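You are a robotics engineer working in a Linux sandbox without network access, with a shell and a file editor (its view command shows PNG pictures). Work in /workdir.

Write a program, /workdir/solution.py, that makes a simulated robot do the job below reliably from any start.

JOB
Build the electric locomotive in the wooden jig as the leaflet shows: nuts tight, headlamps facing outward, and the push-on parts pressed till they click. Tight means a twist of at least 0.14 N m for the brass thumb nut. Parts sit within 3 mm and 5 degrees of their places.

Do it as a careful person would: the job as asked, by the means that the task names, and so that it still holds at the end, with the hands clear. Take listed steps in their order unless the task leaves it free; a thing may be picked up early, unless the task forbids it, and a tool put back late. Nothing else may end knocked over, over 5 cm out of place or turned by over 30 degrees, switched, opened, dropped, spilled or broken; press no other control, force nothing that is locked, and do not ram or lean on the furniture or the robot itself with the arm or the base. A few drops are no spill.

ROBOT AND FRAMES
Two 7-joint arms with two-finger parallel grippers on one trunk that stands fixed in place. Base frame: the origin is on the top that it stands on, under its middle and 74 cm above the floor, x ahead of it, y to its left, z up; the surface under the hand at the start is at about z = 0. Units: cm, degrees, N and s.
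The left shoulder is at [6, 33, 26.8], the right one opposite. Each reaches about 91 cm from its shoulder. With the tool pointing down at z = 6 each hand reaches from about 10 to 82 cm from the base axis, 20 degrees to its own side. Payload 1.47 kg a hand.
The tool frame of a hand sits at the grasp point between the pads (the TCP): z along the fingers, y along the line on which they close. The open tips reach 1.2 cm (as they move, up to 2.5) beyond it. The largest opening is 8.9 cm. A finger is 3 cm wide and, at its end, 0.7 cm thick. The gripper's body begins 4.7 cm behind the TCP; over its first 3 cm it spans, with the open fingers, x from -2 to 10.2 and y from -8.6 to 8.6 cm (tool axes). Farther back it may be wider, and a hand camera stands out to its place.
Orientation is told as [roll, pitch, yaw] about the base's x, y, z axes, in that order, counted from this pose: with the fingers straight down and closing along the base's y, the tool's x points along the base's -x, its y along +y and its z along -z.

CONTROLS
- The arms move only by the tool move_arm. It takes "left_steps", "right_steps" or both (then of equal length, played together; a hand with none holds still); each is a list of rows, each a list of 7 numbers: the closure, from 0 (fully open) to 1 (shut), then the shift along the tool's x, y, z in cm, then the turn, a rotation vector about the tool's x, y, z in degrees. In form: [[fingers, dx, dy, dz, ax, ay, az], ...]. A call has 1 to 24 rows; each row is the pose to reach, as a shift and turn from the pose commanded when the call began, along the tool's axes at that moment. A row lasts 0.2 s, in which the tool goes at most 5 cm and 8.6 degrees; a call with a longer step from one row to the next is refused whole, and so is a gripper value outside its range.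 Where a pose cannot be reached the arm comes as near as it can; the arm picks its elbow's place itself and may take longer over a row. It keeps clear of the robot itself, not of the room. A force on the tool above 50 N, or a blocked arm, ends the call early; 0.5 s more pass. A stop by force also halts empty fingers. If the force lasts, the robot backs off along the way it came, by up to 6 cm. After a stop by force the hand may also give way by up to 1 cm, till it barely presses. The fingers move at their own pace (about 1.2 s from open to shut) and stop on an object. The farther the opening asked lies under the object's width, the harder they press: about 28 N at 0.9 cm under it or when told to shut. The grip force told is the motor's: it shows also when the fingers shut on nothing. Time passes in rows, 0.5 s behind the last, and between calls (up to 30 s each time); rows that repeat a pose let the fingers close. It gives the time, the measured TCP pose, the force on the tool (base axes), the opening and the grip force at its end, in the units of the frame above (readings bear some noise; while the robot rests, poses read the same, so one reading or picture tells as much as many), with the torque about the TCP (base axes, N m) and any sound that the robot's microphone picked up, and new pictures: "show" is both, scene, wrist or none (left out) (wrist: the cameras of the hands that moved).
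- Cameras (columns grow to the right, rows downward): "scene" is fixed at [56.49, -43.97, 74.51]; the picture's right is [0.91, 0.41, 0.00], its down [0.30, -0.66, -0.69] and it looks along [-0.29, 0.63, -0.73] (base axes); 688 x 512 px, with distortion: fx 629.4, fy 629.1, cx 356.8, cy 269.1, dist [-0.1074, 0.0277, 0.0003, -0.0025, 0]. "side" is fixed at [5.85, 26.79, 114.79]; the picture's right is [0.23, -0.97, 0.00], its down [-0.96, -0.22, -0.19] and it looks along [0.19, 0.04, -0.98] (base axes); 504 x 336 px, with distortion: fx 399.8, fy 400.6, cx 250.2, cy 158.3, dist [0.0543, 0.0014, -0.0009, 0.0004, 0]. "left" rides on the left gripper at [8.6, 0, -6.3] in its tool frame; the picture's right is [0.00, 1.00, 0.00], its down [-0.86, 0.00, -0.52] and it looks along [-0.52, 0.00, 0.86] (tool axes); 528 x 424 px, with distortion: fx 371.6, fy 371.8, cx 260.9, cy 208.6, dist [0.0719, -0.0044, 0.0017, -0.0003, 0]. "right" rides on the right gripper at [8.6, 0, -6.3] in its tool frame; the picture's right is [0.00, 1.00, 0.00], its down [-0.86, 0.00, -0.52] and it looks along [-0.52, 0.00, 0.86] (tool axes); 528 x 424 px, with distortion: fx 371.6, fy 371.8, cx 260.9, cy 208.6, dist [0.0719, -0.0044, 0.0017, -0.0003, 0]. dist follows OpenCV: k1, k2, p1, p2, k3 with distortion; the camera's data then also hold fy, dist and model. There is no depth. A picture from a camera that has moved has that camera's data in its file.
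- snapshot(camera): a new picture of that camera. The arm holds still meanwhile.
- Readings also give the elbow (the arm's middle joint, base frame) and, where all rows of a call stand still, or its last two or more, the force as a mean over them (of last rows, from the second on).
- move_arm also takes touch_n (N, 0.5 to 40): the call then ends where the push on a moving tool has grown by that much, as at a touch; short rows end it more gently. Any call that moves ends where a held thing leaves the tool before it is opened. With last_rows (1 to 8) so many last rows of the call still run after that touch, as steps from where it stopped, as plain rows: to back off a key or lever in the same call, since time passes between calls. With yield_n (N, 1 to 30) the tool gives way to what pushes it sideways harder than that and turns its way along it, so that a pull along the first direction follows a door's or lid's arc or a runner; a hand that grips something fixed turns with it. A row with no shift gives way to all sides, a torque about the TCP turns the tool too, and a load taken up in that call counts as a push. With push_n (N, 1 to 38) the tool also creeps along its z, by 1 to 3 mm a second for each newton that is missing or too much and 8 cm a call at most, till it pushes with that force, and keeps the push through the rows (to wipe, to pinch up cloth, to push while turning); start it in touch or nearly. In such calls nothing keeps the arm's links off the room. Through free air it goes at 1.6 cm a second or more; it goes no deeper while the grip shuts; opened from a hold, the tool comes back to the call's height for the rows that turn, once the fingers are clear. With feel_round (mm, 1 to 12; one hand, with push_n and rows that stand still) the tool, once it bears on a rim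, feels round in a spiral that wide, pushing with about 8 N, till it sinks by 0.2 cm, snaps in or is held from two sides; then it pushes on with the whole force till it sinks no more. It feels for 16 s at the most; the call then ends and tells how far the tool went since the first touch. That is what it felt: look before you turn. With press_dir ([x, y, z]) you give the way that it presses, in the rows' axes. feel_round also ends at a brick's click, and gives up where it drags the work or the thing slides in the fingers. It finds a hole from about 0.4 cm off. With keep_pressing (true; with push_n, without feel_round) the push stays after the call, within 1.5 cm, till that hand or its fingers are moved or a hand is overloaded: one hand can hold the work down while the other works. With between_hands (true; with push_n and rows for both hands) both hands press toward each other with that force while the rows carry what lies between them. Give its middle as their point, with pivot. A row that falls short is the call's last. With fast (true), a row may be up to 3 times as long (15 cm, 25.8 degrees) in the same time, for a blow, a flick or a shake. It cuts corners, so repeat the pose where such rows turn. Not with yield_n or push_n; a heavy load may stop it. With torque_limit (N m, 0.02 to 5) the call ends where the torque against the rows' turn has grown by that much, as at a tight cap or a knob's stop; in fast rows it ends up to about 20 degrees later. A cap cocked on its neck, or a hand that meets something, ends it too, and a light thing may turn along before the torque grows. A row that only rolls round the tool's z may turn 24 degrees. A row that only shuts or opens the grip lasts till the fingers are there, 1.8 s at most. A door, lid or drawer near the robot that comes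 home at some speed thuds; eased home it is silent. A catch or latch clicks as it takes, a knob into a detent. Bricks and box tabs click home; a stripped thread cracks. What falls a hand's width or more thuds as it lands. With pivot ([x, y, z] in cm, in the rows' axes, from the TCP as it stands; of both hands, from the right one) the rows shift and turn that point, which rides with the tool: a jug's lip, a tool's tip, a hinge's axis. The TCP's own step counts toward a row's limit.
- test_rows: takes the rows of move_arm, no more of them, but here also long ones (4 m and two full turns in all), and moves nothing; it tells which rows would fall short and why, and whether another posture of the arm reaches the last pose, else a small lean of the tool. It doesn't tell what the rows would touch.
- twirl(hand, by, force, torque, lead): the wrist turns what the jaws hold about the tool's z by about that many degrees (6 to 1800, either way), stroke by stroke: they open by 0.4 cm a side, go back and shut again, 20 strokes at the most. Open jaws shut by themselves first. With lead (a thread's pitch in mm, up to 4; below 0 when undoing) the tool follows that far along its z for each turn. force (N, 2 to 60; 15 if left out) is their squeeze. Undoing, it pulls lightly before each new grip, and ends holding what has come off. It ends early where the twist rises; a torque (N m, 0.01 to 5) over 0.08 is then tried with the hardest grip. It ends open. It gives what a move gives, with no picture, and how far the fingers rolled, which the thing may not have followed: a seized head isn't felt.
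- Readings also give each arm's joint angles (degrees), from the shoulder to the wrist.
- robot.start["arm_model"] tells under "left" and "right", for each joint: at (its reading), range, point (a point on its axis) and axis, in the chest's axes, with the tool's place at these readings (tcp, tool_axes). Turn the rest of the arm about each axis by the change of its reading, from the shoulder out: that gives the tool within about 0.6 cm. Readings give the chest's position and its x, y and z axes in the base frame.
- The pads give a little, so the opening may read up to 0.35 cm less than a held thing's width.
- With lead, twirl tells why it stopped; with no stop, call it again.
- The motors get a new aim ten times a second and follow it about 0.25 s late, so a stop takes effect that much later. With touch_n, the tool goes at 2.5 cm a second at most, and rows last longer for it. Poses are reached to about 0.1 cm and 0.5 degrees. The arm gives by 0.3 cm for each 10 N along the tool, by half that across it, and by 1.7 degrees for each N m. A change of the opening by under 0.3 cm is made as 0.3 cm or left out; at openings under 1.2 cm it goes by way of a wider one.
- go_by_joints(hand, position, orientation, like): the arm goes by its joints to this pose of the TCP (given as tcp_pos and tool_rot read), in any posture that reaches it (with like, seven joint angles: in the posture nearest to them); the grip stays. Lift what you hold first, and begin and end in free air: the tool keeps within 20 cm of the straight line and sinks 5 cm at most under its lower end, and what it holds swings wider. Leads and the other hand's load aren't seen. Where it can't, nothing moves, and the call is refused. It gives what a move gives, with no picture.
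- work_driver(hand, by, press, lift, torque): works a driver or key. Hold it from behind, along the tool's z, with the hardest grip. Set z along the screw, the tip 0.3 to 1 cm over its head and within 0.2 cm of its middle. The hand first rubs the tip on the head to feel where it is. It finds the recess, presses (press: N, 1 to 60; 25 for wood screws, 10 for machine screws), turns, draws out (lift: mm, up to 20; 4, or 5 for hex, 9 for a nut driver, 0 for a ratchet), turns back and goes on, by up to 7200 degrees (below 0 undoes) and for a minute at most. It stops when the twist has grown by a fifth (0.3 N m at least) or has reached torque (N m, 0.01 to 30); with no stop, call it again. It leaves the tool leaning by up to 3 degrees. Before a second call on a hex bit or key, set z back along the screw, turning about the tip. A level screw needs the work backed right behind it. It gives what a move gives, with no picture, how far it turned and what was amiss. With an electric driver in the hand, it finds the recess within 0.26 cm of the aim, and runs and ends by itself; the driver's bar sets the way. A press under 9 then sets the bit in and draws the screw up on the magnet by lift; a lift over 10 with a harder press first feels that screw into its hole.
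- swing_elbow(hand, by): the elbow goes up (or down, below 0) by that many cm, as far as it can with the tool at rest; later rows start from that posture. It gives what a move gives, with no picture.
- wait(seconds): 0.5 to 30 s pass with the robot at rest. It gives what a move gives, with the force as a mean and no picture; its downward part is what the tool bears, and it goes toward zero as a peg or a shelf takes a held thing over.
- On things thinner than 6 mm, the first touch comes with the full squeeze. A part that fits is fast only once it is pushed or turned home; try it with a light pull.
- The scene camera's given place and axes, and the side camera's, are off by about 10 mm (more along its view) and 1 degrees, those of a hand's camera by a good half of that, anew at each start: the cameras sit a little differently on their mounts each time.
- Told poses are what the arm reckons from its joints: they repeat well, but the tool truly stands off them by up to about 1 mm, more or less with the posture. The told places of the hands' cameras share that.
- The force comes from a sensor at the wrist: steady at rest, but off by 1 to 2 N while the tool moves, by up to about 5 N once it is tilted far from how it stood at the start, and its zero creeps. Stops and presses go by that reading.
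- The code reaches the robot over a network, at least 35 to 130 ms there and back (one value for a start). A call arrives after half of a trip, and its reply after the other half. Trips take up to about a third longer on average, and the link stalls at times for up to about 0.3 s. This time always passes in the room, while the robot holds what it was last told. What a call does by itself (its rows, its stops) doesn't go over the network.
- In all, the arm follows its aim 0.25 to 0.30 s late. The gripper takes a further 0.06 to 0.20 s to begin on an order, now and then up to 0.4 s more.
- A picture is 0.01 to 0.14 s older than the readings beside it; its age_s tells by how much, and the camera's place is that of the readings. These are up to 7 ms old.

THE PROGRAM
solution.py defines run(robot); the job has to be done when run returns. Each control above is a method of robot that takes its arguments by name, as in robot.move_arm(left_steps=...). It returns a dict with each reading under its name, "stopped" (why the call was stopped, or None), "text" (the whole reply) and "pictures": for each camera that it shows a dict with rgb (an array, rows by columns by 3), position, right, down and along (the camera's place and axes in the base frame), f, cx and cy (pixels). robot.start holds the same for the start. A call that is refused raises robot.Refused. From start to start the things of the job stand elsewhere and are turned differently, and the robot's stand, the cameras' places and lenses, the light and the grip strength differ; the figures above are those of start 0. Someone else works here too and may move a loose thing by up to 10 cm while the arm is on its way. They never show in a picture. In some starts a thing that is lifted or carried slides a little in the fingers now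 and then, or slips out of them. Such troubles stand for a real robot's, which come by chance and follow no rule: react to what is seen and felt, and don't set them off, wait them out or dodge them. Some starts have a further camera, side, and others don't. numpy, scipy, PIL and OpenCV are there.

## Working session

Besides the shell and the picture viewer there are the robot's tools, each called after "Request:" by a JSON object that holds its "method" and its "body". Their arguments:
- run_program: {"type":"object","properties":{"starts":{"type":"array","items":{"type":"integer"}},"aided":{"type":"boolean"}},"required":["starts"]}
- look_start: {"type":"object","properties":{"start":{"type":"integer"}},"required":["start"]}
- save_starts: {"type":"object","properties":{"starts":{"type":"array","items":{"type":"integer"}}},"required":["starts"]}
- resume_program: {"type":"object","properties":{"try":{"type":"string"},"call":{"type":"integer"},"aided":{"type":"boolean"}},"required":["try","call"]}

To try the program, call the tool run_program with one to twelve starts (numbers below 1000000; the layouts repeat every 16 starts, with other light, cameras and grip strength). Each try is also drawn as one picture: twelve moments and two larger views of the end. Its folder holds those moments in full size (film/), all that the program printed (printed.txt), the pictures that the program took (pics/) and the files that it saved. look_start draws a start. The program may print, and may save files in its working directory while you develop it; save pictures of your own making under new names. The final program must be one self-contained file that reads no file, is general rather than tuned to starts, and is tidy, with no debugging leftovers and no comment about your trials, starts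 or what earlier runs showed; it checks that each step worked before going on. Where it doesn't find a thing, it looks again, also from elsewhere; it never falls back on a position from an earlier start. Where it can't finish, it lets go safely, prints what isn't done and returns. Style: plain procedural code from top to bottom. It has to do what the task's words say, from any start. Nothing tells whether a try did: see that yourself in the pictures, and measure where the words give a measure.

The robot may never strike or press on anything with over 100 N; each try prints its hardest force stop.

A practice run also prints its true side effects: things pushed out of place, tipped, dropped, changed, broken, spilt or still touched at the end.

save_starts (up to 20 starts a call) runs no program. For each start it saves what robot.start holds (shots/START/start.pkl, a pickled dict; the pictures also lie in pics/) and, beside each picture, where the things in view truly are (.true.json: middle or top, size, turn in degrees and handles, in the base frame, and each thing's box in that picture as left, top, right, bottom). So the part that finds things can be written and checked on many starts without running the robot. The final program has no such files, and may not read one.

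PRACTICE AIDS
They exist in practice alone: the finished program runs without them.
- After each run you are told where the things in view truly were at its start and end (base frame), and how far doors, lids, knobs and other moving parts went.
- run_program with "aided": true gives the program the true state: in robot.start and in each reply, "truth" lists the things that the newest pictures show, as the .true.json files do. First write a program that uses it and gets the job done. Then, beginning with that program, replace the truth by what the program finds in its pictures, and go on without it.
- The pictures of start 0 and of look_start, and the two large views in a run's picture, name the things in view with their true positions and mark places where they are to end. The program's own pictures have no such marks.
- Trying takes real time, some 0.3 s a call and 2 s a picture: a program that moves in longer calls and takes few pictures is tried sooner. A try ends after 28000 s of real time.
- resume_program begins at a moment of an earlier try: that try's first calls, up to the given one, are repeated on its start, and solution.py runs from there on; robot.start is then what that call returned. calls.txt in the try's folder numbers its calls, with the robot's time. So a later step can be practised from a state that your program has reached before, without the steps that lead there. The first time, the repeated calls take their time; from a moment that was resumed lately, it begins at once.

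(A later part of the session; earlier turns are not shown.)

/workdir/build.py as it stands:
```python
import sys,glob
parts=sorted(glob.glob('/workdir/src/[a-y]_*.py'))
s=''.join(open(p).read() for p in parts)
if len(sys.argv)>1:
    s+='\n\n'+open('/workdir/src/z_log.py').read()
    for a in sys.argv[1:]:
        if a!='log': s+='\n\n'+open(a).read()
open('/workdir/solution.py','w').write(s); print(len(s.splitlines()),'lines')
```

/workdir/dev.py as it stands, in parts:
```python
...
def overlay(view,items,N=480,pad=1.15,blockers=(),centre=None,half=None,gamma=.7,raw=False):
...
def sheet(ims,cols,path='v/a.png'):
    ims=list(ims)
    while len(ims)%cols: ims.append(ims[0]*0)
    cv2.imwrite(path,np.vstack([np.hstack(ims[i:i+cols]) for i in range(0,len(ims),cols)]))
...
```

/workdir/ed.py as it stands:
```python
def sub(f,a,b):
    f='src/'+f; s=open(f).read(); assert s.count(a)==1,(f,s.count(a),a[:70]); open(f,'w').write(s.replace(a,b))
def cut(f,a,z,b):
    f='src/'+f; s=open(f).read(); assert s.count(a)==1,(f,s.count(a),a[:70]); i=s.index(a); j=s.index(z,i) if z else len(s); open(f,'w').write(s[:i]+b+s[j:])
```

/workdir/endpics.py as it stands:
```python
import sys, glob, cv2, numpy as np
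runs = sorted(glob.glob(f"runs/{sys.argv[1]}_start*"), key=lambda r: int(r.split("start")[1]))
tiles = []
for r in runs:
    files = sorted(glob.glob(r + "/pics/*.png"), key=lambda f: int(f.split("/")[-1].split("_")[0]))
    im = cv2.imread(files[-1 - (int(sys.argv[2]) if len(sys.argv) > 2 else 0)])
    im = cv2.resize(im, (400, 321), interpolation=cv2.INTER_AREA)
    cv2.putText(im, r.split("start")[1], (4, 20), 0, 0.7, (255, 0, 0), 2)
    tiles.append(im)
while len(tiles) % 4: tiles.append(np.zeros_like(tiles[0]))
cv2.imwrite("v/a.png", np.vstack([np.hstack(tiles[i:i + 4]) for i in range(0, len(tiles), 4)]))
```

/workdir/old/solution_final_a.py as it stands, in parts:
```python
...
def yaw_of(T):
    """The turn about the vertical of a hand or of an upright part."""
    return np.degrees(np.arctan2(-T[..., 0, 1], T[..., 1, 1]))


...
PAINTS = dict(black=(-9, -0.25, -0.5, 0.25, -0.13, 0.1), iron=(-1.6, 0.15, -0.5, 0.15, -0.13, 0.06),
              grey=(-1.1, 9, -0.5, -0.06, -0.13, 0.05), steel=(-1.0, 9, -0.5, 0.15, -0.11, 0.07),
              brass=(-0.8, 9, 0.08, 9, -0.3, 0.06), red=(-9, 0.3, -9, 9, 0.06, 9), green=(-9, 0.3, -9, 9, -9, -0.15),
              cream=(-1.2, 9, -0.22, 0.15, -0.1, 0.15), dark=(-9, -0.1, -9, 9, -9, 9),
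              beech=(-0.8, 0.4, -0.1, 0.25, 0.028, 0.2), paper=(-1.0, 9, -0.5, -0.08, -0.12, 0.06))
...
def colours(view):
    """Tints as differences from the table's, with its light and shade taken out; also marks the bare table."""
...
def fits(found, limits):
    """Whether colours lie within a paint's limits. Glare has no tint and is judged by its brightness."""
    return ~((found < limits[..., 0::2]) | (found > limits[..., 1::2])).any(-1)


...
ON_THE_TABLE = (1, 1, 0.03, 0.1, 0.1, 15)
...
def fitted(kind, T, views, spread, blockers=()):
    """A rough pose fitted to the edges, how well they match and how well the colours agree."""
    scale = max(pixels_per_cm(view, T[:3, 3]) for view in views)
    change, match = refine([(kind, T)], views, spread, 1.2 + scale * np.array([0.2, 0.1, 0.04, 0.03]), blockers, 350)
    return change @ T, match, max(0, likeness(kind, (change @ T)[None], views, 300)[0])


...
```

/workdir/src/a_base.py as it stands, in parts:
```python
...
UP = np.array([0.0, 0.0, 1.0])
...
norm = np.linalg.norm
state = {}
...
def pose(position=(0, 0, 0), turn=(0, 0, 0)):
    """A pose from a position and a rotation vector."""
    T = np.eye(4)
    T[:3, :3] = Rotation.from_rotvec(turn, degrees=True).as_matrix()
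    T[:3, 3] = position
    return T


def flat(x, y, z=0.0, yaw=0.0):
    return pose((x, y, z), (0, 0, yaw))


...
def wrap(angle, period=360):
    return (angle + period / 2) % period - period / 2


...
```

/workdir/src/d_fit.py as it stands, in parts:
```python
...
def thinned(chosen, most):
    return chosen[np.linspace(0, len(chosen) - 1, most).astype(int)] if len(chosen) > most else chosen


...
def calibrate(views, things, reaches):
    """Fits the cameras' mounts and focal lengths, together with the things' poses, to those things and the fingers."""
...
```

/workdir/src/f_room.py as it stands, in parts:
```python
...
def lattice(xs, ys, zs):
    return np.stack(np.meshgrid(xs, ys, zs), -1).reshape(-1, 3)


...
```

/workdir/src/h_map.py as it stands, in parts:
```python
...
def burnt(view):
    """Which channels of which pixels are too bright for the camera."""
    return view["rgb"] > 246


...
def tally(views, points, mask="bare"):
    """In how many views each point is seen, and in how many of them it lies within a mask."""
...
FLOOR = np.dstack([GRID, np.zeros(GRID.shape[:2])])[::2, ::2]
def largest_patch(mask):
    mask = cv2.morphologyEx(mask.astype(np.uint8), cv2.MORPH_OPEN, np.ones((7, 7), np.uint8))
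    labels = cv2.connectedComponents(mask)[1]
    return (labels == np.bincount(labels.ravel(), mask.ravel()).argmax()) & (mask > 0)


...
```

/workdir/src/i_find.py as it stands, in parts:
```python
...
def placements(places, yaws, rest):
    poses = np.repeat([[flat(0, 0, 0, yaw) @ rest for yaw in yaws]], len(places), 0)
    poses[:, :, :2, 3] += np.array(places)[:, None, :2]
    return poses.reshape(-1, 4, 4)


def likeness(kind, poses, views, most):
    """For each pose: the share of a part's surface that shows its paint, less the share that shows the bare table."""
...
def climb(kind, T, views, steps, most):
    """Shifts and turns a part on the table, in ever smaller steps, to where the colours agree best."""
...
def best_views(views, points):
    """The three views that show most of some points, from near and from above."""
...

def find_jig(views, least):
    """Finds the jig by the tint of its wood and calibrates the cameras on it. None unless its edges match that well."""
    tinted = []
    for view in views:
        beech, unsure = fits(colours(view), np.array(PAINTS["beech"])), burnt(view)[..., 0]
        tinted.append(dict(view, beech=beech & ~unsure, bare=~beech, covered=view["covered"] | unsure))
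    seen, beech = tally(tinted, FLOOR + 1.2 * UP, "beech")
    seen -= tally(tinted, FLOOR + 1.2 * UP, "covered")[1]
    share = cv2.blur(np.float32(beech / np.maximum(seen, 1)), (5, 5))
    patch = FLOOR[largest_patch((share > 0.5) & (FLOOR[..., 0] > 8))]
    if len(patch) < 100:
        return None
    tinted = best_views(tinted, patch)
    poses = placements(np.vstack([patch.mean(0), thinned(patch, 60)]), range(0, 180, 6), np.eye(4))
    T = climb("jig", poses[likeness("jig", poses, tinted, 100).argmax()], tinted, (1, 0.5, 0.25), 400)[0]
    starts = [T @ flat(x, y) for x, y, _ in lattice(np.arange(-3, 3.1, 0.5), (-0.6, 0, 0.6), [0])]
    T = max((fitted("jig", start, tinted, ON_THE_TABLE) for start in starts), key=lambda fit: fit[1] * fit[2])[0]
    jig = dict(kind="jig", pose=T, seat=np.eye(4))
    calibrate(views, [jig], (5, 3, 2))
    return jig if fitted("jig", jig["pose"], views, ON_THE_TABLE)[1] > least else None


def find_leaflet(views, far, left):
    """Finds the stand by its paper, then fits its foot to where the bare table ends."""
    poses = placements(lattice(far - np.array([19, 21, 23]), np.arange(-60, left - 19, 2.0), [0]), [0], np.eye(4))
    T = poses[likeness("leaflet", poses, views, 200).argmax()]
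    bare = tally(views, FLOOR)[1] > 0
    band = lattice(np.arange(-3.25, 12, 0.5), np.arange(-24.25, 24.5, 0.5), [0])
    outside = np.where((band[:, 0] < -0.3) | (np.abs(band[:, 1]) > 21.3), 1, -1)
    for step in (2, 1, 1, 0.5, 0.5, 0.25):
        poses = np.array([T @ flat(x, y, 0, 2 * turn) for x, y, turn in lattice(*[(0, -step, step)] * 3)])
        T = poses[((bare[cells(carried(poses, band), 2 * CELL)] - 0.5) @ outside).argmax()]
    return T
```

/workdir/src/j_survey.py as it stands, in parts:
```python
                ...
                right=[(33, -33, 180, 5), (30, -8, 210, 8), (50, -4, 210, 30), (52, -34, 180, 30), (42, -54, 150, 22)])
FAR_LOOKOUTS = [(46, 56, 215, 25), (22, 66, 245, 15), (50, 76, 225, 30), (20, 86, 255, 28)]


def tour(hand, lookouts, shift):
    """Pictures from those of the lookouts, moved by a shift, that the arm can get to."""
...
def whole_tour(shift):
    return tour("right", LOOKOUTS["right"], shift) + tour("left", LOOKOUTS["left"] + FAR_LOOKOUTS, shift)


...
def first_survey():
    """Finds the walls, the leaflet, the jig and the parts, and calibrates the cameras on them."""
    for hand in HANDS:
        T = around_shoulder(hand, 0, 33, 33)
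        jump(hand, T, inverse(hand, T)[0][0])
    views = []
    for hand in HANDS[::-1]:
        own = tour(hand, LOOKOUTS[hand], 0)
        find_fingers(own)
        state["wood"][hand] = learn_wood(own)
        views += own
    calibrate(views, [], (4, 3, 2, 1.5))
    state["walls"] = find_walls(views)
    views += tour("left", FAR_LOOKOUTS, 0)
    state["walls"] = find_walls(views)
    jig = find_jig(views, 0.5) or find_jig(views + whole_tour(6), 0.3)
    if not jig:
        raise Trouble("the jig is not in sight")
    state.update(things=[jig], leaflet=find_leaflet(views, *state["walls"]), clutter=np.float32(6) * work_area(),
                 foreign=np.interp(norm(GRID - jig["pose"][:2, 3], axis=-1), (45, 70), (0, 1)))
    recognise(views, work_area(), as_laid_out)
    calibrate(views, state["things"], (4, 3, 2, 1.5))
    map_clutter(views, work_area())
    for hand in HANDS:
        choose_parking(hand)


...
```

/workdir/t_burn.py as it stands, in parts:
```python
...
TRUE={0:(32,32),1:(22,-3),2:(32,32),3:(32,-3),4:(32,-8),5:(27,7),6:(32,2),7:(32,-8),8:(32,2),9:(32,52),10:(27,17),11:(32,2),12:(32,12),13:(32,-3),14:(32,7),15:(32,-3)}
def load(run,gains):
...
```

```bash
cd /workdir; cat > t2.py <<'E'
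exec(open('t_burn.py').read().split("if __name__")[0])
old={}; exec(open('old/solution_final_a.py').read(),old); old['state']=state
ims=[]
for run in ('032_start50','033_start63'):
    print(run,[ (f.split('/')[-1][:-5],round(json.load(open(f))['position'][2])) for f in sorted(glob.glob(f'runs/{run}/pics/*.json'),key=lambda f:int(f.split('/')[-1].split('_')[0]))[3:30]])
    for fn in (old['find_jig'],find_jig):
        V=load(run,{}); jig=fn(V,0); print(len(V),jig and (jig['pose'][:3,3],yaw_of(jig['pose']),fitted("jig", jig["pose"], V, ON_THE_TABLE)[1:]))
    for n in (2,5,6,8):
        v=V[n]; im=v['rgb'][:,:,::-1].copy(); im[fits(colours(v),np.array(PAINTS['beech']))]=(255,120,0)
        ims.append(overlay(dict(v,rgb=im[:,:,::-1].copy()),[('jig',jig['pose'])],N=400,centre=(264,212),half=264,gamma=1))
sheet(ims,4)
E
python t2.py
```

```text
032_start50 [('000_right', 42), ('009_right', 42), ('012_right', 42), ('016_right', 42), ('019_right', 42), ('023_right', 42), ('029_left', 42), ('032_left', 42), ('036_left', 42), ('039_left', 42), ('043_left', 42), ('048_left', 42), ('051_left', 42), ('055_left', 42), ('061_left', 22), ('069_left', 6), ('078_left', 8), ('087_left', 15), ('094_left', 6), ('102_left', 8), ('113_left', 24), ('120_left', 9), ('124_left', 18), ('129_left', 13), ('140_left', 17), ('147_left', 17), ('154_left', 9)]
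13 (array([32.01, 32.05,  0.  ]), np.float64(89.96675943876677), (np.float64(0.6513019642158262), np.float64(0.1836705694075171)))
13 (array([32.02, 30.66,  0.01]), np.float64(89.91117106302869), (np.float64(0.35443788286059114), np.float64(0.1602780675403906)))
033_start63 [('000_right', 39), ('009_right', 42), ('012_right', 42), ('016_right', 42), ('019_right', 42), ('023_right', 42), ('029_left', 42), ('032_left', 42), ('036_left', 42), ('039_left', 42), ('043_left', 42), ('050_left', 43), ('055_left', 23), ('063_left', 4), ('070_left', 7), ('079_left', 25), ('086_left', 9), ('093_left', 18), ('098_left', 13), ('108_left', 17), ('118_right', 18), ('125_right', 9), ('130_right', 20), ('135_right', 15), ('146_right', 17), ('151_right', 21), ('157_right', 6)]
11 (array([32.14, -3.12, -0.03]), np.float64(91.17464771564013), (np.float64(0.4316699181160045), np.float64(0.14612227646498321)))
11 (array([32.14, -3.12, -0.03]), np.float64(91.17464771564013), (np.float64(0.4316699181160045), np.float64(0.14612227646498321)))
```

View /workdir/v/a.png

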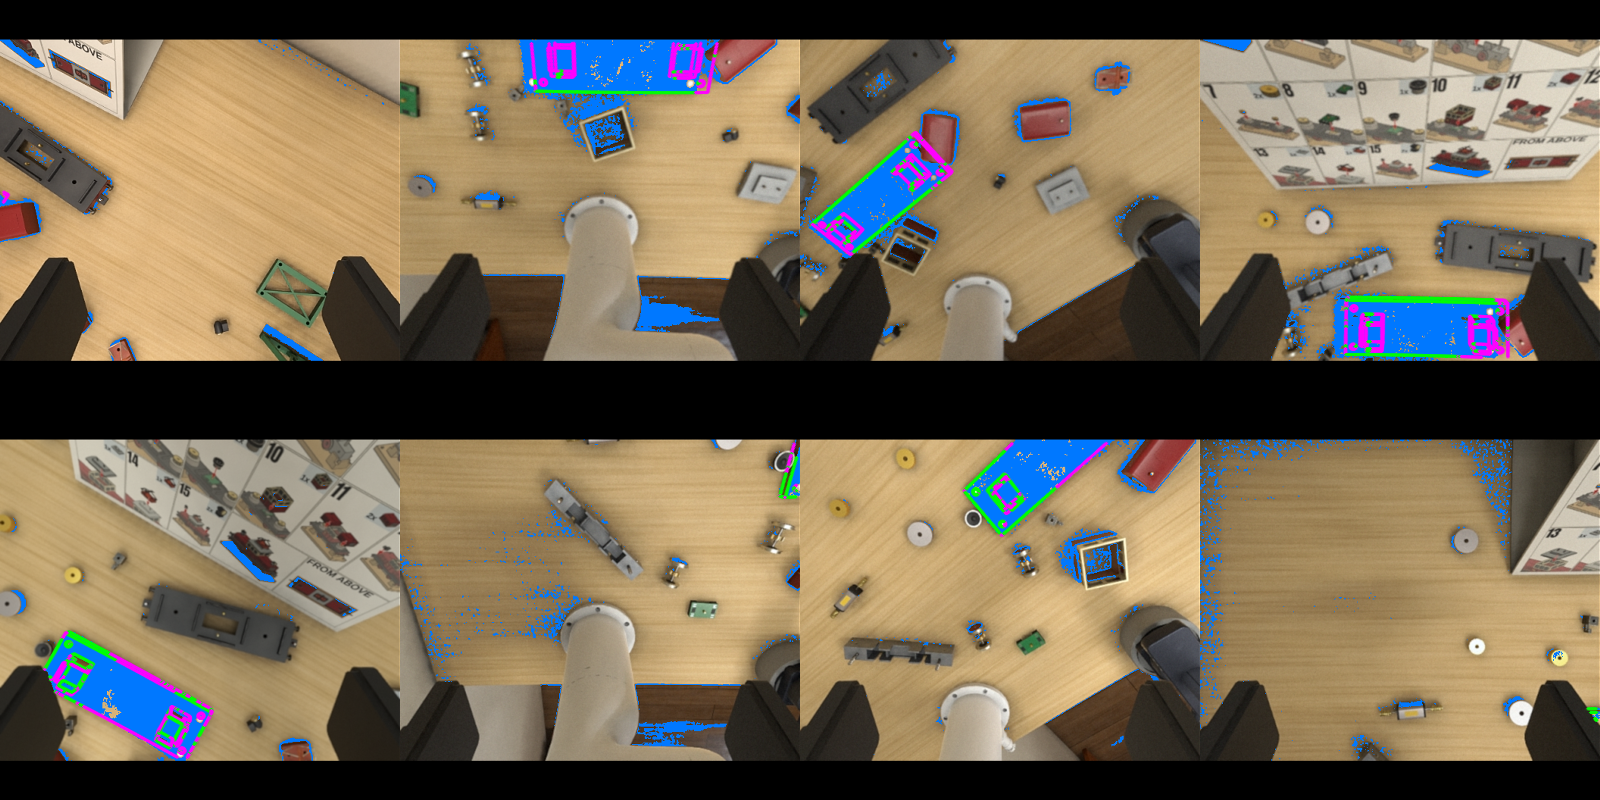

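```bash
cd /workdir; cat > e1.py <<'E'
exec(open('ed.py').read())
cut('i_find.py','''def find_jig(views, least):''','''def find_leaflet''','''def rough_jigs(views):
    """Where the jig may stand: found by the tint of its wood, then fitted to the edges in one view at a time."""
    tinted = []
    for view in views:
        beech, unsure = fits(colours(view), np.array(PAINTS["beech"])), burnt(view)[..., 0]
        tinted.append(dict(view, beech=beech & ~unsure, bare=~beech, covered=view["covered"] | unsure))
    seen, beech = tally(tinted, FLOOR + 1.2 * UP, "beech")
    seen -= tally(tinted, FLOOR + 1.2 * UP, "covered")[1]
    share = cv2.blur(np.float32(beech / np.maximum(seen, 1)), (5, 5))
    patch = FLOOR[largest_patch((share > 0.5) & (FLOOR[..., 0] > 8))]
    if len(patch) < 100:
        return []
    tinted = best_views(tinted, patch)
    poses = placements(np.vstack([patch.mean(0), thinned(patch, 60)]), range(0, 180, 6), np.eye(4))
    T = climb("jig", poses[likeness("jig", poses, tinted, 100).argmax()], tinted, (1, 0.5, 0.25), 400)[0]
    starts = [T @ flat(x, y) for x, y, _ in lattice(np.arange(-4, 4.1, 0.5), (-0.6, 0, 0.6), [0])]
    return [max((fitted("jig", start, [view], ON_THE_TABLE) for start in starts), key=lambda fit: fit[1])[0]
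            for view in tinted]


def calibrate_on_jig(views, T):
    jig = dict(kind="jig", pose=T, seat=np.eye(4))
    calibrate(views, [jig], (7, 5, 4, 3, 2, 2))
    return jig


def jig_match(views, T):
    """How well the jig's edges would match if the cameras were calibrated on it at about that pose."""
    before, views = dict(mount=dict(state["mount"]), zoom=dict(state["zoom"])), [dict(view) for view in views]
    match = fitted("jig", calibrate_on_jig(views, T)["pose"], views, ON_THE_TABLE)[1]
    state.update(before)
    return match


def find_jig(views, least):
    """Finds the jig and calibrates the cameras on it. None unless its edges match that well."""
    found = [(jig_match(views, T), T) for T in rough_jigs(views)]
    match, T = max(found, key=lambda pair: pair[0], default=(0, None))
    return calibrate_on_jig(views, T) if match > least else None


''')
E
python e1.py; cat > t2.py <<'E'
exec(open('t_burn.py').read().split("if __name__")[0])
runs=sorted(glob.glob('runs/02[45]_start*')+glob.glob('runs/03[123]_start*'))[int(sys.argv[1])::2]
gains=eval(sys.argv[2])
for run in runs:
    s=int(run.split('start')[1]); V=load(run[5:],gains); t=time.time(); out=[]
    for T in rough_jigs(V):
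        before,U=dict(mount=dict(state["mount"]), zoom=dict(state["zoom"])),[dict(v) for v in V]
        J=calibrate_on_jig(U,T)['pose']; m=fitted('jig',J,U,ON_THE_TABLE)[1]; state.update(before)
        out.append(f"{m:.2f} ({norm(T[:2,3]-TRUE[s%16]):.1f}>{norm(J[:2,3]-TRUE[s%16]):.2f},{wrap(yaw_of(J)-90,180):.1f})")
    print(s,*out,f'{time.time()-t:.0f}s',flush=True)
E
export OMP_NUM_THREADS=1 OPENBLAS_NUM_THREADS=1; time (timeout 400 python t2.py 0 {} > o0 2>&1 & timeout 400 python t2.py 1 {} > o1 2>&1; wait); sort -n o0 o1
```

```text
24 0.74 (0.3>0.14,-0.0) 0.74 (0.1>0.14,-0.0) 2s
25 0.79 (0.2>0.02,0.1) 0.79 (0.2>0.02,0.1) 0.79 (0.1>0.02,0.1) 4s
26 0.69 (0.2>0.32,-0.1) 0.69 (0.2>0.32,-0.1) 3s
27 0.79 (0.1>0.02,0.0) 0.79 (0.3>0.02,0.0) 2s
28 0.74 (0.2>0.13,0.1) 0.35 (3.0>2.99,0.0) 2s
29 0.71 (0.3>0.14,0.0) 0.71 (0.1>0.14,0.0) 2s
30 0.76 (0.1>0.15,0.2) 0.76 (0.1>0.15,0.2) 0.76 (0.3>0.15,0.2) 3s
31 0.79 (0.2>0.07,0.0) 0.79 (0.0>0.07,0.0) 2s
32 0.74 (0.1>0.09,0.0) 0.74 (0.1>0.09,0.0) 0.74 (0.1>0.09,0.0) 4s
33 0.74 (0.3>0.12,0.1) 0.72 (0.1>0.14,-0.1) 2s
34 0.79 (0.3>0.07,-0.0) 0.79 (0.4>0.07,-0.0) 0.79 (0.3>0.07,-0.0) 4s
35 0.77 (0.4>0.05,0.1) 0.77 (0.2>0.05,0.1) 2s
36 0.77 (0.3>0.10,0.1) 0.77 (0.1>0.09,0.1) 0.77 (0.3>0.10,0.0) 3s
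37 0.68 (0.1>0.08,-0.1) 1s
38 0.75 (0.1>0.05,0.0) 0.75 (0.1>0.05,0.0) 0.75 (0.0>0.05,0.0) 3s
39 0.78 (0.3>0.22,0.1) 0.76 (0.6>0.23,0.2) 0.78 (0.3>0.23,0.1) 3s
40 0.74 (0.2>0.18,0.0) 0.74 (0.1>0.18,0.0) 0.74 (0.1>0.18,0.0) 3s
41 0.77 (0.1>0.08,0.0) 0.77 (0.2>0.09,0.0) 0.77 (0.3>0.08,0.0) 4s
42 0.74 (0.2>0.15,0.0) 0.74 (0.2>0.15,0.0) 2s
43 0.79 (0.2>0.08,0.1) 0.79 (0.1>0.08,0.1) 0.79 (0.1>0.08,0.1) 3s
44 0.69 (0.2>0.09,0.1) 0.34 (3.4>3.19,-0.0) 2s
45 0.76 (0.2>0.06,0.1) 0.76 (0.2>0.06,0.1) 2s
46 0.78 (0.2>0.06,-0.0) 0.78 (0.1>0.06,-0.0) 0.78 (0.1>0.06,-0.0) 4s
47 0.77 (0.2>0.10,-0.0) 0.77 (0.0>0.09,0.0) 2s
48 0.76 (0.3>0.05,0.0) 0.76 (0.1>0.05,0.0) 0.76 (0.2>0.05,0.0) 4s
49 0.72 (0.1>0.11,0.0) 0.72 (0.2>0.11,0.0) 2s
50 0.65 (0.2>0.05,-0.0) 0.65 (0.2>0.05,-0.0) 0.65 (0.5>0.05,-0.0) 4s
51 0.76 (0.1>0.12,0.1) 0.76 (0.2>0.12,0.1) 2s
52 0.74 (0.3>0.04,0.0) 0.74 (0.2>0.04,0.0) 2s
53 0.78 (0.1>0.07,-0.1) 1s
54 0.74 (0.5>0.04,-0.0) 0.74 (0.5>0.04,-0.0) 0.74 (0.2>0.04,-0.0) 3s
55 0.75 (0.0>0.14,-0.0) 0.75 (0.3>0.14,-0.0) 0.75 (0.2>0.14,-0.0) 3s
56 0.75 (0.2>0.25,0.1) 0.75 (0.3>0.25,0.1) 0.75 (0.3>0.25,0.1) 3s
57 0.74 (0.2>0.16,0.1) 0.74 (0.2>0.16,0.1) 0.74 (0.2>0.16,0.1) 4s
58 0.75 (0.0>0.07,0.0) 0.75 (0.0>0.07,0.0) 2s
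59 0.78 (0.4>0.12,0.0) 0.79 (0.1>0.14,0.0) 0.79 (0.3>0.14,0.0) 3s
60 0.67 (0.4>0.15,0.0) 0.67 (0.3>0.15,0.0) 2s
61 0.75 (0.2>0.06,-0.0) 0.75 (0.3>0.06,0.0) 2s
62 0.73 (0.2>0.11,-0.1) 0.73 (0.2>0.11,-0.1) 0.73 (0.2>0.11,-0.1) 3s
63 0.39 (2.6>2.69,-0.1) 0.72 (0.1>0.08,-0.0) 2s
real	1m12.340s
user	2m14.457s
sys	0m0.719s
```

```bash
cd /workdir; cat > e1.py <<'E'
exec(open('ed.py').read())
sub('i_find.py','''    """Where the jig may stand: found by the tint of its wood, then fitted to the edges in one view at a time."""''','''    """Where the jig may stand: found by the tint of its wood, then fitted to the edges in each view and in all."""''')
sub('i_find.py','''    return [max((fitted("jig", start, [view], ON_THE_TABLE) for start in starts), key=lambda fit: fit[1])[0]
            for view in tinted]
''','''    return [max((fitted("jig", start, some, ON_THE_TABLE) for start in starts), key=lambda fit: fit[1] * fit[2])[0]
            for some in [[view] for view in tinted] + [tinted]]
''')
sub('j_survey.py','''(20, 86, 255, 28)]
''','''(20, 86, 255, 28)]
LOOKOUTS_ACROSS = [(30, -4, 120, 25), (32, 14, 100, 20), (34, 24, 100, 10)]
''')
sub('j_survey.py','''find_jig(views + whole_tour(6), 0.3)''','''find_jig(views + whole_tour(6) + tour("right", LOOKOUTS_ACROSS, 0), 0.4)''')
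E
python e1.py; grep -n "def park" -A14 src/*.py | grep -v z_log | cut -c1-150; grep -n "def begin" -A22 src/n_job.py; export OMP_NUM_THREADS=1 OPENBLAS_NUM_THREADS=1; for g in "{'left':221}" "{'right':221}"; do echo $g; (timeout 250 python t2.py 0 $g > o0 2>&1 & timeout 250 python t2.py 1 $g > o1 2>&1; wait); sort -n o0 o1 | awk '{b=0;w="";for(i=2;i<NF;i+=2) if($i>b){b=$i;w=$(i+1)}; printf "%s:%s%s  ",$1,b,w} END{print ""}'; done
```

```text
src/g_move.py:146:def parking(hand):
src/g_move.py-147-    return around_shoulder(hand, state["parking"][hand], 27, 50)
src/g_move.py-148-
src/g_move.py-149-
src/g_move.py-150-def choose_parking(hand):
src/g_move.py-151-    """Has an arm wait as far to its side as the walls allow, unless that cramps the other one over the jig."""
src/g_move.py-152-    jig, maps = state["things"][0]["pose"], obstacles()
src/g_move.py-153-    at_work = [tool(apply(jig, (x, 0, z)), yaw_of(jig)) for x in (-9, 0, 9) for z in (14, 20)]
src/g_move.py-154-    over, strain = inverse(other(hand), at_work)
src/g_move.py-155-
src/g_move.py-156-    def merit(bearing):
src/g_move.py-157-        parked = inverse(hand, around_shoulder(hand, bearing, 27, 50))[0]
src/g_move.py-158-        by_a_wall = (fixed_room(balls(hand, parked)) - BALLS)[0, 5:].min() < 3
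src/g_move.py-159-        return arm_room(other(hand), over, maps, parked)[np.isfinite(strain)].min(initial=1.5) - 9 * by_a_wall
src/g_move.py-160-    state["parking"][hand] = max(dict(left=(65, 45, 30, 15), right=(-45, -30, -15))[hand], key=merit)
--
src/g_move.py:163:def park(hand):
src/g_move.py-164-    if norm(hand_pose(hand)[:3, 3] - parking(hand)[:3, 3]) > 2:
src/g_move.py-165-        travel(hand, parking(hand))
src/g_move.py-166-
src/g_move.py-167-
src/g_move.py-168-def camera_at(hand, position, yaw, tilt):
src/g_move.py-169-    T = tool(position, yaw, tilt)
src/g_move.py-170-    T[:3, 3] -= T[:3, :3] @ state["mount"][hand][:3, 3]
src/g_move.py-171-    return T
src/g_move.py-172-
src/g_move.py-173-
src/g_move.py-174-def looking_at(hand, point, distance, yaw, tilt):
src/g_move.py-175-    along = (tool((0, 0, 0), yaw, tilt) @ state["mount"][hand])[:3, 2]
src/g_move.py-176-    return camera_at(hand, point - distance * along, yaw, tilt)
5:def begin(robot):
6-    state.update(robot=robot, reading=robot.start, arms=robot.start["arm_model"],
7-                 chest=np.array(robot.start["chest position"]), closure=dict.fromkeys(HANDS, 0.0),
8-                 zoom=dict.fromkeys(HANDS, 1.0), wood={}, things=[], held=None, move=None, clicked=False, setbacks=[],
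9-                 faults=[], walls=(60, 56), leaflet=flat(200, 0), parking=dict(left=15, right=-45),
10-                 clutter=np.zeros(GRID.shape[:2], np.float32), dice=np.random.default_rng(0))
11-    state["told mount"] = {hand: inv(hand_pose(hand)) @ told_pose(robot.start["pictures"][hand]) for hand in HANDS}
12-    state["mount"] = dict(state["told mount"])
13-
14-
15-def plan_for(thing, direct=True):
16-    return plan(thing, [seat_pose(thing["kind"], seat) for seat in open_seats(thing["kind"])], direct)
17-
18-
19-def hemmed_in(thing):
20-    """Whether the growing locomotive would make a part near the jig much harder to take than it is now."""
21-    jig, kinds = state["things"][0]["pose"], list(STEPS)
22-    if thing.get("roomy") or not by_the_jig(middle(thing["kind"], thing["pose"]), 19, 11):
23-        return False
24-    built = [(kind, jig @ seat) for kind in kinds[:kinds.index(thing["kind"]) + 1] for seat in seats_of(kind)]
25-    later = cost_of_taking(thing, planned=built)
26-    thing["roomy"] = later < 5
27-    return not thing["roomy"] and cost_of_taking(thing) + 2 < later
{'left':221}
24:0.73(0.3>0.15,-0.0)  25:0.79(0.2>0.02,0.1)  26:0.05(7.2>7.37,33.9)  27:0.78(0.3>0.02,0.0)  28:0.74(0.3>0.13,0.1)  29:0.65(0.5>0.27,0.2)  30:0.32(5.7>5.74,0.3)  31:0.77(0.5>0.04,0.1)  32:0.74(0.1>0.09,0.1)  33:0.73(0.3>0.13,0.1)  34:0.10(4.7>4.63,56.2)  35:0.76(0.3>0.03,0.1)  36:0.77(0.4>0.10,0.0)  37:0.67(0.2>0.09,-0.1)  38:0.73(0.1>0.05,0.0)  39:0.77(0.3>0.22,0.1)  40:0.74(0.2>0.18,0.0)  41:0.27(14.4>14.60,0.1)  42:0.26(0.7>0.82,-6.5)  43:0.79(0.3>0.08,0.1)  44:0.17(14.5>14.64,-0.2)  45:0.76(0.2>0.06,0.1)  46:0.77(0.3>0.04,-0.1)  47:0.77(0.3>0.10,-0.0)  48:0.76(0.1>0.05,0.1)  49:0.71(0.3>0.12,0.0)  50:0.11(3.2>2.93,29.5)  51:0.75(0.1>0.12,0.1)  52:0.74(0.3>0.03,0.0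)  53:0.78(0.2>0.08,-0.1)  54:0.72(0.3>0.06,-0.0)  55:0.75(0.1>0.14,-0.0)  56:0.74(0.5>0.25,0.1)  57:0.11(17.1>17.59,12.6)  58:0.08(10.2>10.40,58.6)  59:0.79(0.2>0.14,-0.0)  60:0  61:0.74(0.1>0.06,-0.0)  62:0.33(3.2>3.04,-0.1)  63:0.71(0.3>0.08,-0.0)  
{'right':221}
24:0.74(0.1>0.14,-0.0)  25:0.79(0.2>0.02,0.1)  26:0.69(0.2>0.32,-0.1)  27:0.78(0.1>0.02,0.0)  28:0.73(0.2>0.12,0.1)  29:0.69(0.1>0.14,0.0)  30:0.75(0.1>0.15,0.1)  31:0.79(0.0>0.08,0.0)  32:0.74(0.1>0.09,0.0)  33:0.74(0.0>0.11,0.1)  34:0.79(0.3>0.07,-0.0)  35:0.77(0.1>0.05,0.1)  36:0.76(0.2>0.09,0.1)  37:0.68(0.1>0.09,-0.1)  38:0.75(0.3>0.06,0.0)  39:0.77(0.4>0.22,0.1)  40:0.74(0.1>0.18,0.0)  41:0.77(0.1>0.08,0.0)  42:0.74(0.2>0.15,0.0)  43:0.79(0.1>0.07,0.1)  44:0.68(0.2>0.09,0.1)  45:0.76(0.0>0.06,0.1)  46:0.78(0.0>0.06,-0.0)  47:0.77(0.0>0.10,0.0)  48:0.76(0.3>0.05,0.0)  49:0.72(0.2>0.10,0.0)  50:0.65(0.2>0.05,-0.0)  51:0.76(0.2>0.12,0.1)  52:0.73(0.2>0.03,0.0)  53:0.78(0.1>0.08,-0.1)  54:0.74(0.2>0.04,-0.0)  55:0.75(0.4>0.14,-0.0)  56:0.75(0.3>0.25,0.1)  57:0.74(0.2>0.16,0.1)  58:0.75(0.0>0.07,0.0)  59:0.79(0.3>0.14,-0.0)  60:0.67(0.4>0.15,0.0)  61:0.75(0.0>0.06,-0.0)  62:0.72(0.2>0.11,-0.1)  63:0.72(0.1>0.07,-0.0)  
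```

```bash
cd /workdir; cat > x_burn.py <<'E'
_make_view = make_view
def make_view(hand, picture, opening):
    start = state["robot"].start["pictures"]
    if hand == "left" and np.median(start["right"]["rgb"][:280, :, 1]) < 190:
        picture = dict(picture, rgb=np.uint8(np.clip(picture["rgb"] * 1.48, 0, 255)))
    return _make_view(hand, picture, opening)
E
python -c "
import cv2,numpy as np
for r in ('033_start60','033_start57','032_start50'): print(np.median(cv2.imread(f'runs/{r}/pics/000_right.png')[:280,:,1]),np.median(cv2.imread(f'runs/{r}/pics/032_left.png')[:280,:,1]))"; grep -n "make_view\|def look\|find_jig" src/z_log.py; python build.py log x_burn.py
```

```text
215.0 159.0
186.0 170.0
174.0 137.0
28:def look(hand):
66:def look_closely(thing, *a):
2753 lines
```

Request:
{"method": "run_program", "body": {"starts": [60,57,50]}}

```text
start 60: the program ran to its end; ended at 2288 s after 1158 calls; force stops 0; side effects: none; picture: runs/035_start60/film.png
truly, at the start (base frame, cm): cast chassis block middle [42.5, 14.0, 2.8], turned 131.0 degrees; red driving wheelset middle [17.7, 29.0, 1.4], turned -80.0 degrees; red driving wheelset middle [23.8, 25.0, 1.4], turned -80.0 degrees; twin-worm motor middle [42.9, 49.6, 1.0], turned 1.0 degrees; black footplate middle [40.2, -5.3, 1.1], turned -173.0 degrees; round ballast disc middle [59.4, 39.3, 0.7], turned 113.0 degrees; round ballast disc middle [11.6, 46.9, 0.7], turned -123.0 degrees; locomotive cab middle [45.6, -22.4, 2.6], turned -130.0 degrees; red bonnet middle [22.7, -6.7, 2.0], turned -148.0 degrees; red bonnet middle [34.5, -34.2, 2.0], turned 108.0 degrees; hook coupling middle [25.1, 12.4, 0.8], turned -44.0 degrees; hook coupling middle [46.2, 27.6, 0.8],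 turned 5.0 degrees; brass thumb nut middle [36.1, 24.8, 0.6], turned -168.0 degrees; brass thumb nut middle [24.2, 36.9, 0.6], turned -37.0 degrees; green decoder board middle [38.5, 32.2, 0.9], turned -110.0 degrees; small loudspeaker middle [21.0, 15.9, 0.7], turned -83.0 degrees
truly, at the end (base frame, cm): cast chassis block middle [32.0, 12.0, 5.4], turned -90.0 degrees; red driving wheelset middle [31.9, 8.3, 3.7], turned -90.0 degrees; red driving wheelset middle [31.9, 15.6, 3.7], turned -90.0 degrees; black footplate middle [31.9, 11.9, 5.2], turned -90.0 degrees; locomotive cab middle [31.9, 11.9, 8.3], turned -90.0 degrees; red bonnet middle [31.9, 5.8, 7.6], turned -90.0 degrees; red bonnet middle [31.9, 18.0, 7.6], turned 90.0 degrees; hook coupling middle [31.9, 23.2, 5.3], turned 91.0 degrees; hook coupling middle [31.9, 0.6, 5.3], turned -91.0 degrees; brass thumb nut middle [32.0, 18.4, 7.6], turned 170.0 degrees; brass thumb nut middle [32.0, 5.6, 7.6], turned -103.0 degrees; green decoder board middle [31.9, 11.9, 6.6], turned -90.0 degrees; small loudspeaker middle [31.9, 11.9, 7.4], turned 30.0 degrees; grey cab roof middle [31.9, 11.9, 11.7], turned -90.0 degrees; roof pantograph middle [31.9, 11.9, 13.7], turned 91.0 degrees; black headlamp middle [31.9, 3.9, 9.9], turned -89.0 degrees
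Trying again, as the chassis has slid in the fingers.
Trying again, as the chassis has slid in the fingers.
Trying again, as the wheelset has slid in the fingers.
Trying again, as the motor slipped out of the fingers.
Trying again, as the coupling has slid in the fingers.
The locomotive is built.

start 57: the program ran to its end; ended at 2222 s after 1152 calls; force stops 0; side effects: none; picture: runs/035_start57/film.png
truly, at the start (base frame, cm): cast chassis block middle [10.3, 57.4, 2.8], turned -39.0 degrees; red driving wheelset middle [25.2, 64.0, 1.4], turned -87.0 degrees; red driving wheelset middle [17.2, 70.7, 1.4], turned -77.0 degrees; twin-worm motor middle [64.5, 83.3, 1.0], turned -85.0 degrees; black footplate middle [39.5, 38.8, 1.1], turned -110.0 degrees; round ballast disc middle [40.1, 88.9, 0.7], turned 44.0 degrees; round ballast disc middle [61.8, 71.8, 0.7], turned -37.0 degrees; locomotive cab middle [41.0, 58.3, 2.6], turned -73.0 degrees; red bonnet middle [22.2, 6.7, 2.0], turned 178.0 degrees; red bonnet middle [33.4, 13.3, 2.0], turned -38.0 degrees; hook coupling middle [24.0, 46.6, 0.8], turned 57.0 degrees; hook coupling middle [40.0, 75.6, 0.8], turned 130.0 degrees; brass thumb nut middle [53.5, 80.4, 0.6], turned -67.0 degrees; brass thumb nut middle [46.2, 67.7, 0.6], turned -162.0 degrees; green decoder board middle [40.3, 68.8, 0.9], turned 162.0 degrees; small loudspeaker middle [27.1, 58.5, 0.7], turned -113.0 degrees
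truly, at the end (base frame, cm): cast chassis block middle [32.0, 52.0, 5.4], turned -90.0 degrees; red driving wheelset middle [31.9, 55.6, 3.7], turned 90.0 degrees; twin-worm motor middle [32.0, 52.0, 4.8], turned -90.0 degrees; black footplate middle [31.9, 52.1, 5.2], turned -90.0 degrees; round ballast disc middle [31.9, 58.4, 6.4], turned -85.0 degrees; round ballast disc middle [32.0, 45.6, 6.4], turned 75.0 degrees; locomotive cab middle [31.9, 52.0, 8.3], turned -90.0 degrees; red bonnet middle [31.9, 58.1, 7.6], turned 90.0 degrees; red bonnet middle [32.0, 45.9, 7.6], turned -90.0 degrees; hook coupling middle [32.0, 40.8, 5.3], turned -90.0 degrees; hook coupling middle [31.8, 63.3, 5.3], turned 91.0 degrees; brass thumb nut middle [32.0, 45.6, 7.6], turned 67.0 degrees; brass thumb nut middle [32.0, 58.4, 7.6], turned -22.0 degrees; green decoder board middle [31.9, 52.1, 6.6], turned 90.0 degrees; grey cab roof middle [31.9, 52.0, 11.7], turned 90.0 degrees; roof pantograph middle [31.9, 52.0, 13.7], turned -90.0 degrees
Trying again, as the motor slipped out of the fingers.
Trying again, as the motor has slid in the fingers.
Trying again, as the bonnet has slid in the fingers.
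The locomotive is built.

start 50: the program ran to its end; ended at 2173 s after 1127 calls; force stops 0; side effects: none; picture: runs/035_start50/film.png
truly, at the start (base frame, cm): cast chassis block middle [38.8, 43.6, 2.8], turned 112.0 degrees; red driving wheelset middle [30.6, 49.8, 1.4], turned -77.0 degrees; red driving wheelset middle [23.6, 50.6, 1.4], turned -89.0 degrees; twin-worm motor middle [11.0, 51.3, 1.0], turned 88.0 degrees; black footplate middle [43.1, 18.1, 1.1], turned -96.0 degrees; round ballast disc middle [13.7, 61.3, 0.7], turned 42.0 degrees; round ballast disc middle [47.0, 46.2, 0.7], turned 86.0 degrees; locomotive cab middle [23.3, 32.3, 2.6], turned 110.0 degrees; red bonnet middle [33.1, 16.7, 2.0], turned 131.0 degrees; red bonnet middle [25.7, 3.7, 2.0], turned -122.0 degrees; hook coupling middle [25.8, 38.6, 0.8], turned -168.0 degrees; hook coupling middle [28.0, 44.6, 0.8], turned -44.0 degrees; brass thumb nut middle [47.2, 53.7, 0.6], turned 20.0 degrees; brass thumb nut middle [50.9, 73.6, 0.6], turned 46.0 degrees; green decoder board middle [26.5, 59.8, 0.9], turned -105.0 degrees; small loudspeaker middle [47.2, 64.8, 0.7], turned -87.0 degrees
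truly, at the end (base frame, cm): cast chassis block middle [32.0, 32.0, 5.4], turned 90.0 degrees; red driving wheelset middle [31.9, 28.4, 3.7], turned -90.0 degrees; red driving wheelset middle [31.9, 35.6, 3.7], turned -90.0 degrees; black footplate middle [32.0, 32.0, 5.2], turned -90.0 degrees; round ballast disc middle [32.0, 25.7, 6.4], turned -30.0 degrees; locomotive cab middle [32.0, 32.0, 8.3], turned -90.0 degrees; red bonnet middle [32.0, 38.1, 7.6], turned 90.0 degrees; red bonnet middle [32.0, 25.9, 7.6], turned -90.0 degrees; hook coupling middle [32.0, 43.3, 5.3], turned 90.0 degrees; brass thumb nut middle [31.9, 38.4, 7.6], turned -92.0 degrees; brass thumb nut middle [32.0, 25.6, 7.6], turned -31.0 degrees; small loudspeaker middle [32.0, 32.0, 7.4], turned 41.0 degrees; grey cab roof middle [32.0, 32.0, 11.7], turned 90.0 degrees; roof pantograph middle [32.0, 32.0, 13.7], turned 90.0 degrees; black headlamp middle [32.0, 40.0, 9.9], turned 90.0 degrees; black headlamp middle [32.0, 24.0, 9.9], turned -90.0 degrees
Trying again, as the cab is not where it was.
Trying again, as the wheelset has slid in the fingers.
Trying again, as the motor slipped out of the fingers.
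Trying again, as the motor has slid in the fingers.
Trying again, as the roof has slid in the fingers.
Trying again, as the roof slipped out of the fingers.
Trying again, as the lamp has slid in the fingers.
The locomotive is built.
```

```bash
cd /workdir; for s in 60 57 50; do echo $s $(grep -o "SITS_WELL [a-z]* [0-9.]*" runs/035_start$s/log.txt | awk '{print $3"/"$2}' | sort -n | head -4) took $(grep -o "took [a-z]* [0-9.]*" runs/035_start$s/log.txt | awk '{print $3"/"$2}' | sort -n | head -3) reloc $(grep -o "relocate [a-z]* [A-Za-z]* [0-9.]*" runs/035_start$s/log.txt | awk '{print $4"/"$2}' | sort -n | head -3); done; python build.py; awk 'length>120' solution.py | wc -l; diff old/solution_final_a.py solution.py; python -c "import ast;ast.parse(open('solution.py').read())"; python endpics.py 035
```

```text
60 0.49/wheelset 0.53/motor 0.55/wheelset 0.57/pantograph took 0.45/disc 0.49/roof 0.56/footplate reloc 0.32/wheelset 0.41/wheelset 0.42/wheelset
57 0.62/motor 0.62/wheelset 0.63/pantograph 0.65/wheelset took 0.44/lamp 0.44/lamp 0.5/pantograph reloc 0.41/disc 0.42/disc 0.48/motor
50 0.46/speaker 0.54/motor 0.54/wheelset 0.55/pantograph took 0.41/motor 0.5/footplate 0.52/lamp reloc 0.0/cab 0.35/wheelset 0.37/wheelset
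2642 lines
0
995a996,1000
> def burnt(view):
>     """Which channels of which pixels are too bright for the camera."""
>     return view["rgb"] > 246
> 
> 
997,998c1002,1003
<     """The commonest yellowish tint in one camera's pictures."""
<     found = np.vstack([tints(view)[:280:4, ::4].reshape(-1, 3) for view in views])
---
>     """The commonest yellowish tint in one camera's pictures, where they are not burnt out."""
>     found = np.vstack([tints(view)[:280:4, ::4][~burnt(view)[:280:4, ::4, 0]] for view in views])
1035c1040,1043
<     """Tints as differences from the table's, with its light and shade taken out; also marks the bare table."""
---
>     """Tints as differences from the table's, with its light and shade taken out; also marks the bare table.
> 
>     A burnt-out channel only gives a lower bound, so it is made up towards what it would be on wood.
>     """
1037a1046,1047
>         found[..., :2] += burnt(view)[..., 1:2] * np.clip(-found[..., 1:2], 0, 0.12)
>         np.maximum(found[..., 2], 0, out=found[..., 2], where=burnt(view)[..., 0])
1039,1040c1049
<         glare = np.clip(view["rgb"][..., 0] - np.float32(215), 0, None) / 40
<         alike = (yellow > -0.1 - 0.04 * glare) & (yellow < 0.17) & (red < 0.1) & (red > -0.045 - 0.06 * glare)
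---
>         alike = (yellow > -0.1) & (yellow < 0.17) & (red > -0.045) & (red < 0.1)
1046d1054
<         found[view["rgb"][..., 1] > 246, 1:] = np.nan
1049a1058
>         found[burnt(view)[..., 1] & ~view["bare"], 1:] = np.nan
1328,1329c1337,1339
< def find_jig(views, least):
<     """Finds the jig by the tint of its wood and calibrates the cameras on it. None unless its edges match that well."""
---
> def rough_jigs(views):
>     """Where the jig may stand: found by the tint of its wood, then fitted to the edges in each view and in all."""
>     tinted = []
1331,1332c1341,1344
<         view["beech"] = fits(colours(view), np.array(PAINTS["beech"]))
<     seen, beech = tally(views, FLOOR + 1.2 * UP, "beech")
---
>         beech, unsure = fits(colours(view), np.array(PAINTS["beech"])), burnt(view)[..., 0]
>         tinted.append(dict(view, beech=beech & ~unsure, bare=~beech, covered=view["covered"] | unsure))
>     seen, beech = tally(tinted, FLOOR + 1.2 * UP, "beech")
>     seen -= tally(tinted, FLOOR + 1.2 * UP, "covered")[1]
1336,1337c1348,1349
<         return None
<     tinted = [dict(view, bare=~view["beech"]) for view in best_views(views, patch)]
---
>         return []
>     tinted = best_views(tinted, patch)
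1340,1341c1352,1357
<     starts = [T @ flat(x, y) for x, y, _ in lattice(np.arange(-3, 3.1, 0.5), (-0.6, 0, 0.6), [0])]
<     T = max((fitted("jig", start, tinted, ON_THE_TABLE) for start in starts), key=lambda fit: fit[1] * fit[2])[0]
---
>     starts = [T @ flat(x, y) for x, y, _ in lattice(np.arange(-4, 4.1, 0.5), (-0.6, 0, 0.6), [0])]
>     return [max((fitted("jig", start, some, ON_THE_TABLE) for start in starts), key=lambda fit: fit[1] * fit[2])[0]
>             for some in [[view] for view in tinted] + [tinted]]
> 
> 
> def calibrate_on_jig(views, T):
1343,1344c1359,1375
<     calibrate(views, [jig], (5, 3, 2))
<     return jig if fitted("jig", jig["pose"], views, ON_THE_TABLE)[1] > least else None
---
>     calibrate(views, [jig], (7, 5, 4, 3, 2, 2))
>     return jig
> 
> 
> def jig_match(views, T):
>     """How well the jig's edges would match if the cameras were calibrated on it at about that pose."""
>     before, views = dict(mount=dict(state["mount"]), zoom=dict(state["zoom"])), [dict(view) for view in views]
>     match = fitted("jig", calibrate_on_jig(views, T)["pose"], views, ON_THE_TABLE)[1]
>     state.update(before)
>     return match
> 
> 
> def find_jig(views, least):
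>     """Finds the jig and calibrates the cameras on it. None unless its edges match that well."""
>     found = [(jig_match(views, T), T) for T in rough_jigs(views)]
>     match, T = max(found, key=lambda pair: pair[0], default=(0, None))
>     return calibrate_on_jig(views, T) if match > least else None
1365a1397
> LOOKOUTS_ACROSS = [(30, -4, 120, 25), (32, 14, 100, 20), (34, 24, 100, 10)]
1424c1456
<     jig = find_jig(views, 0.5) or find_jig(views + whole_tour(6), 0.3)
---
>     jig = find_jig(views, 0.5) or find_jig(views + whole_tour(6) + tour("right", LOOKOUTS_ACROSS, 0), 0.4)
```

View /workdir/v/a.png

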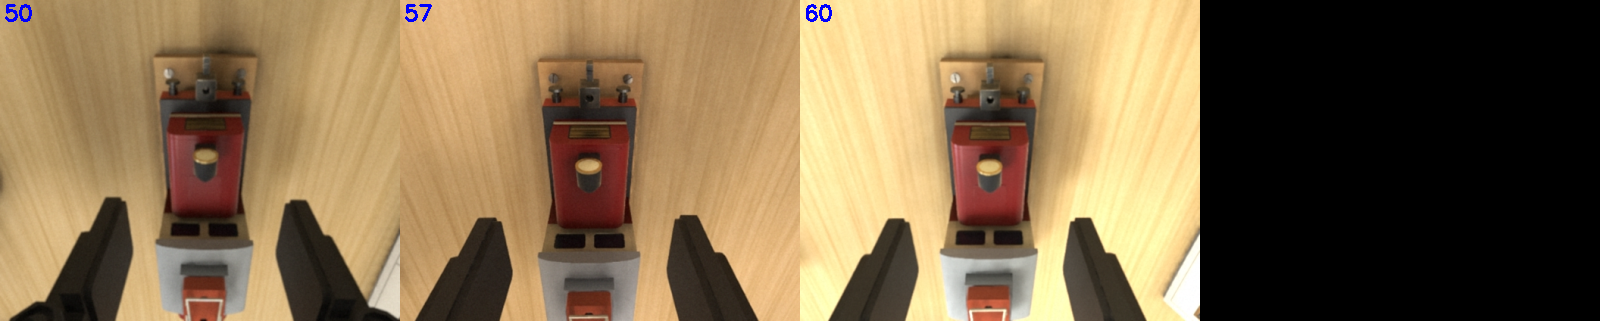

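```bash
cd /workdir; cp solution.py old/solution_final_b.py; cp -r src old/src_ctx13b; md5sum solution.py; grep -c "_make_view\|pickle\|truth" solution.py
```

```text
2bf4ab5fbdd4a54b08808130ab9c1510  solution.py
0
```

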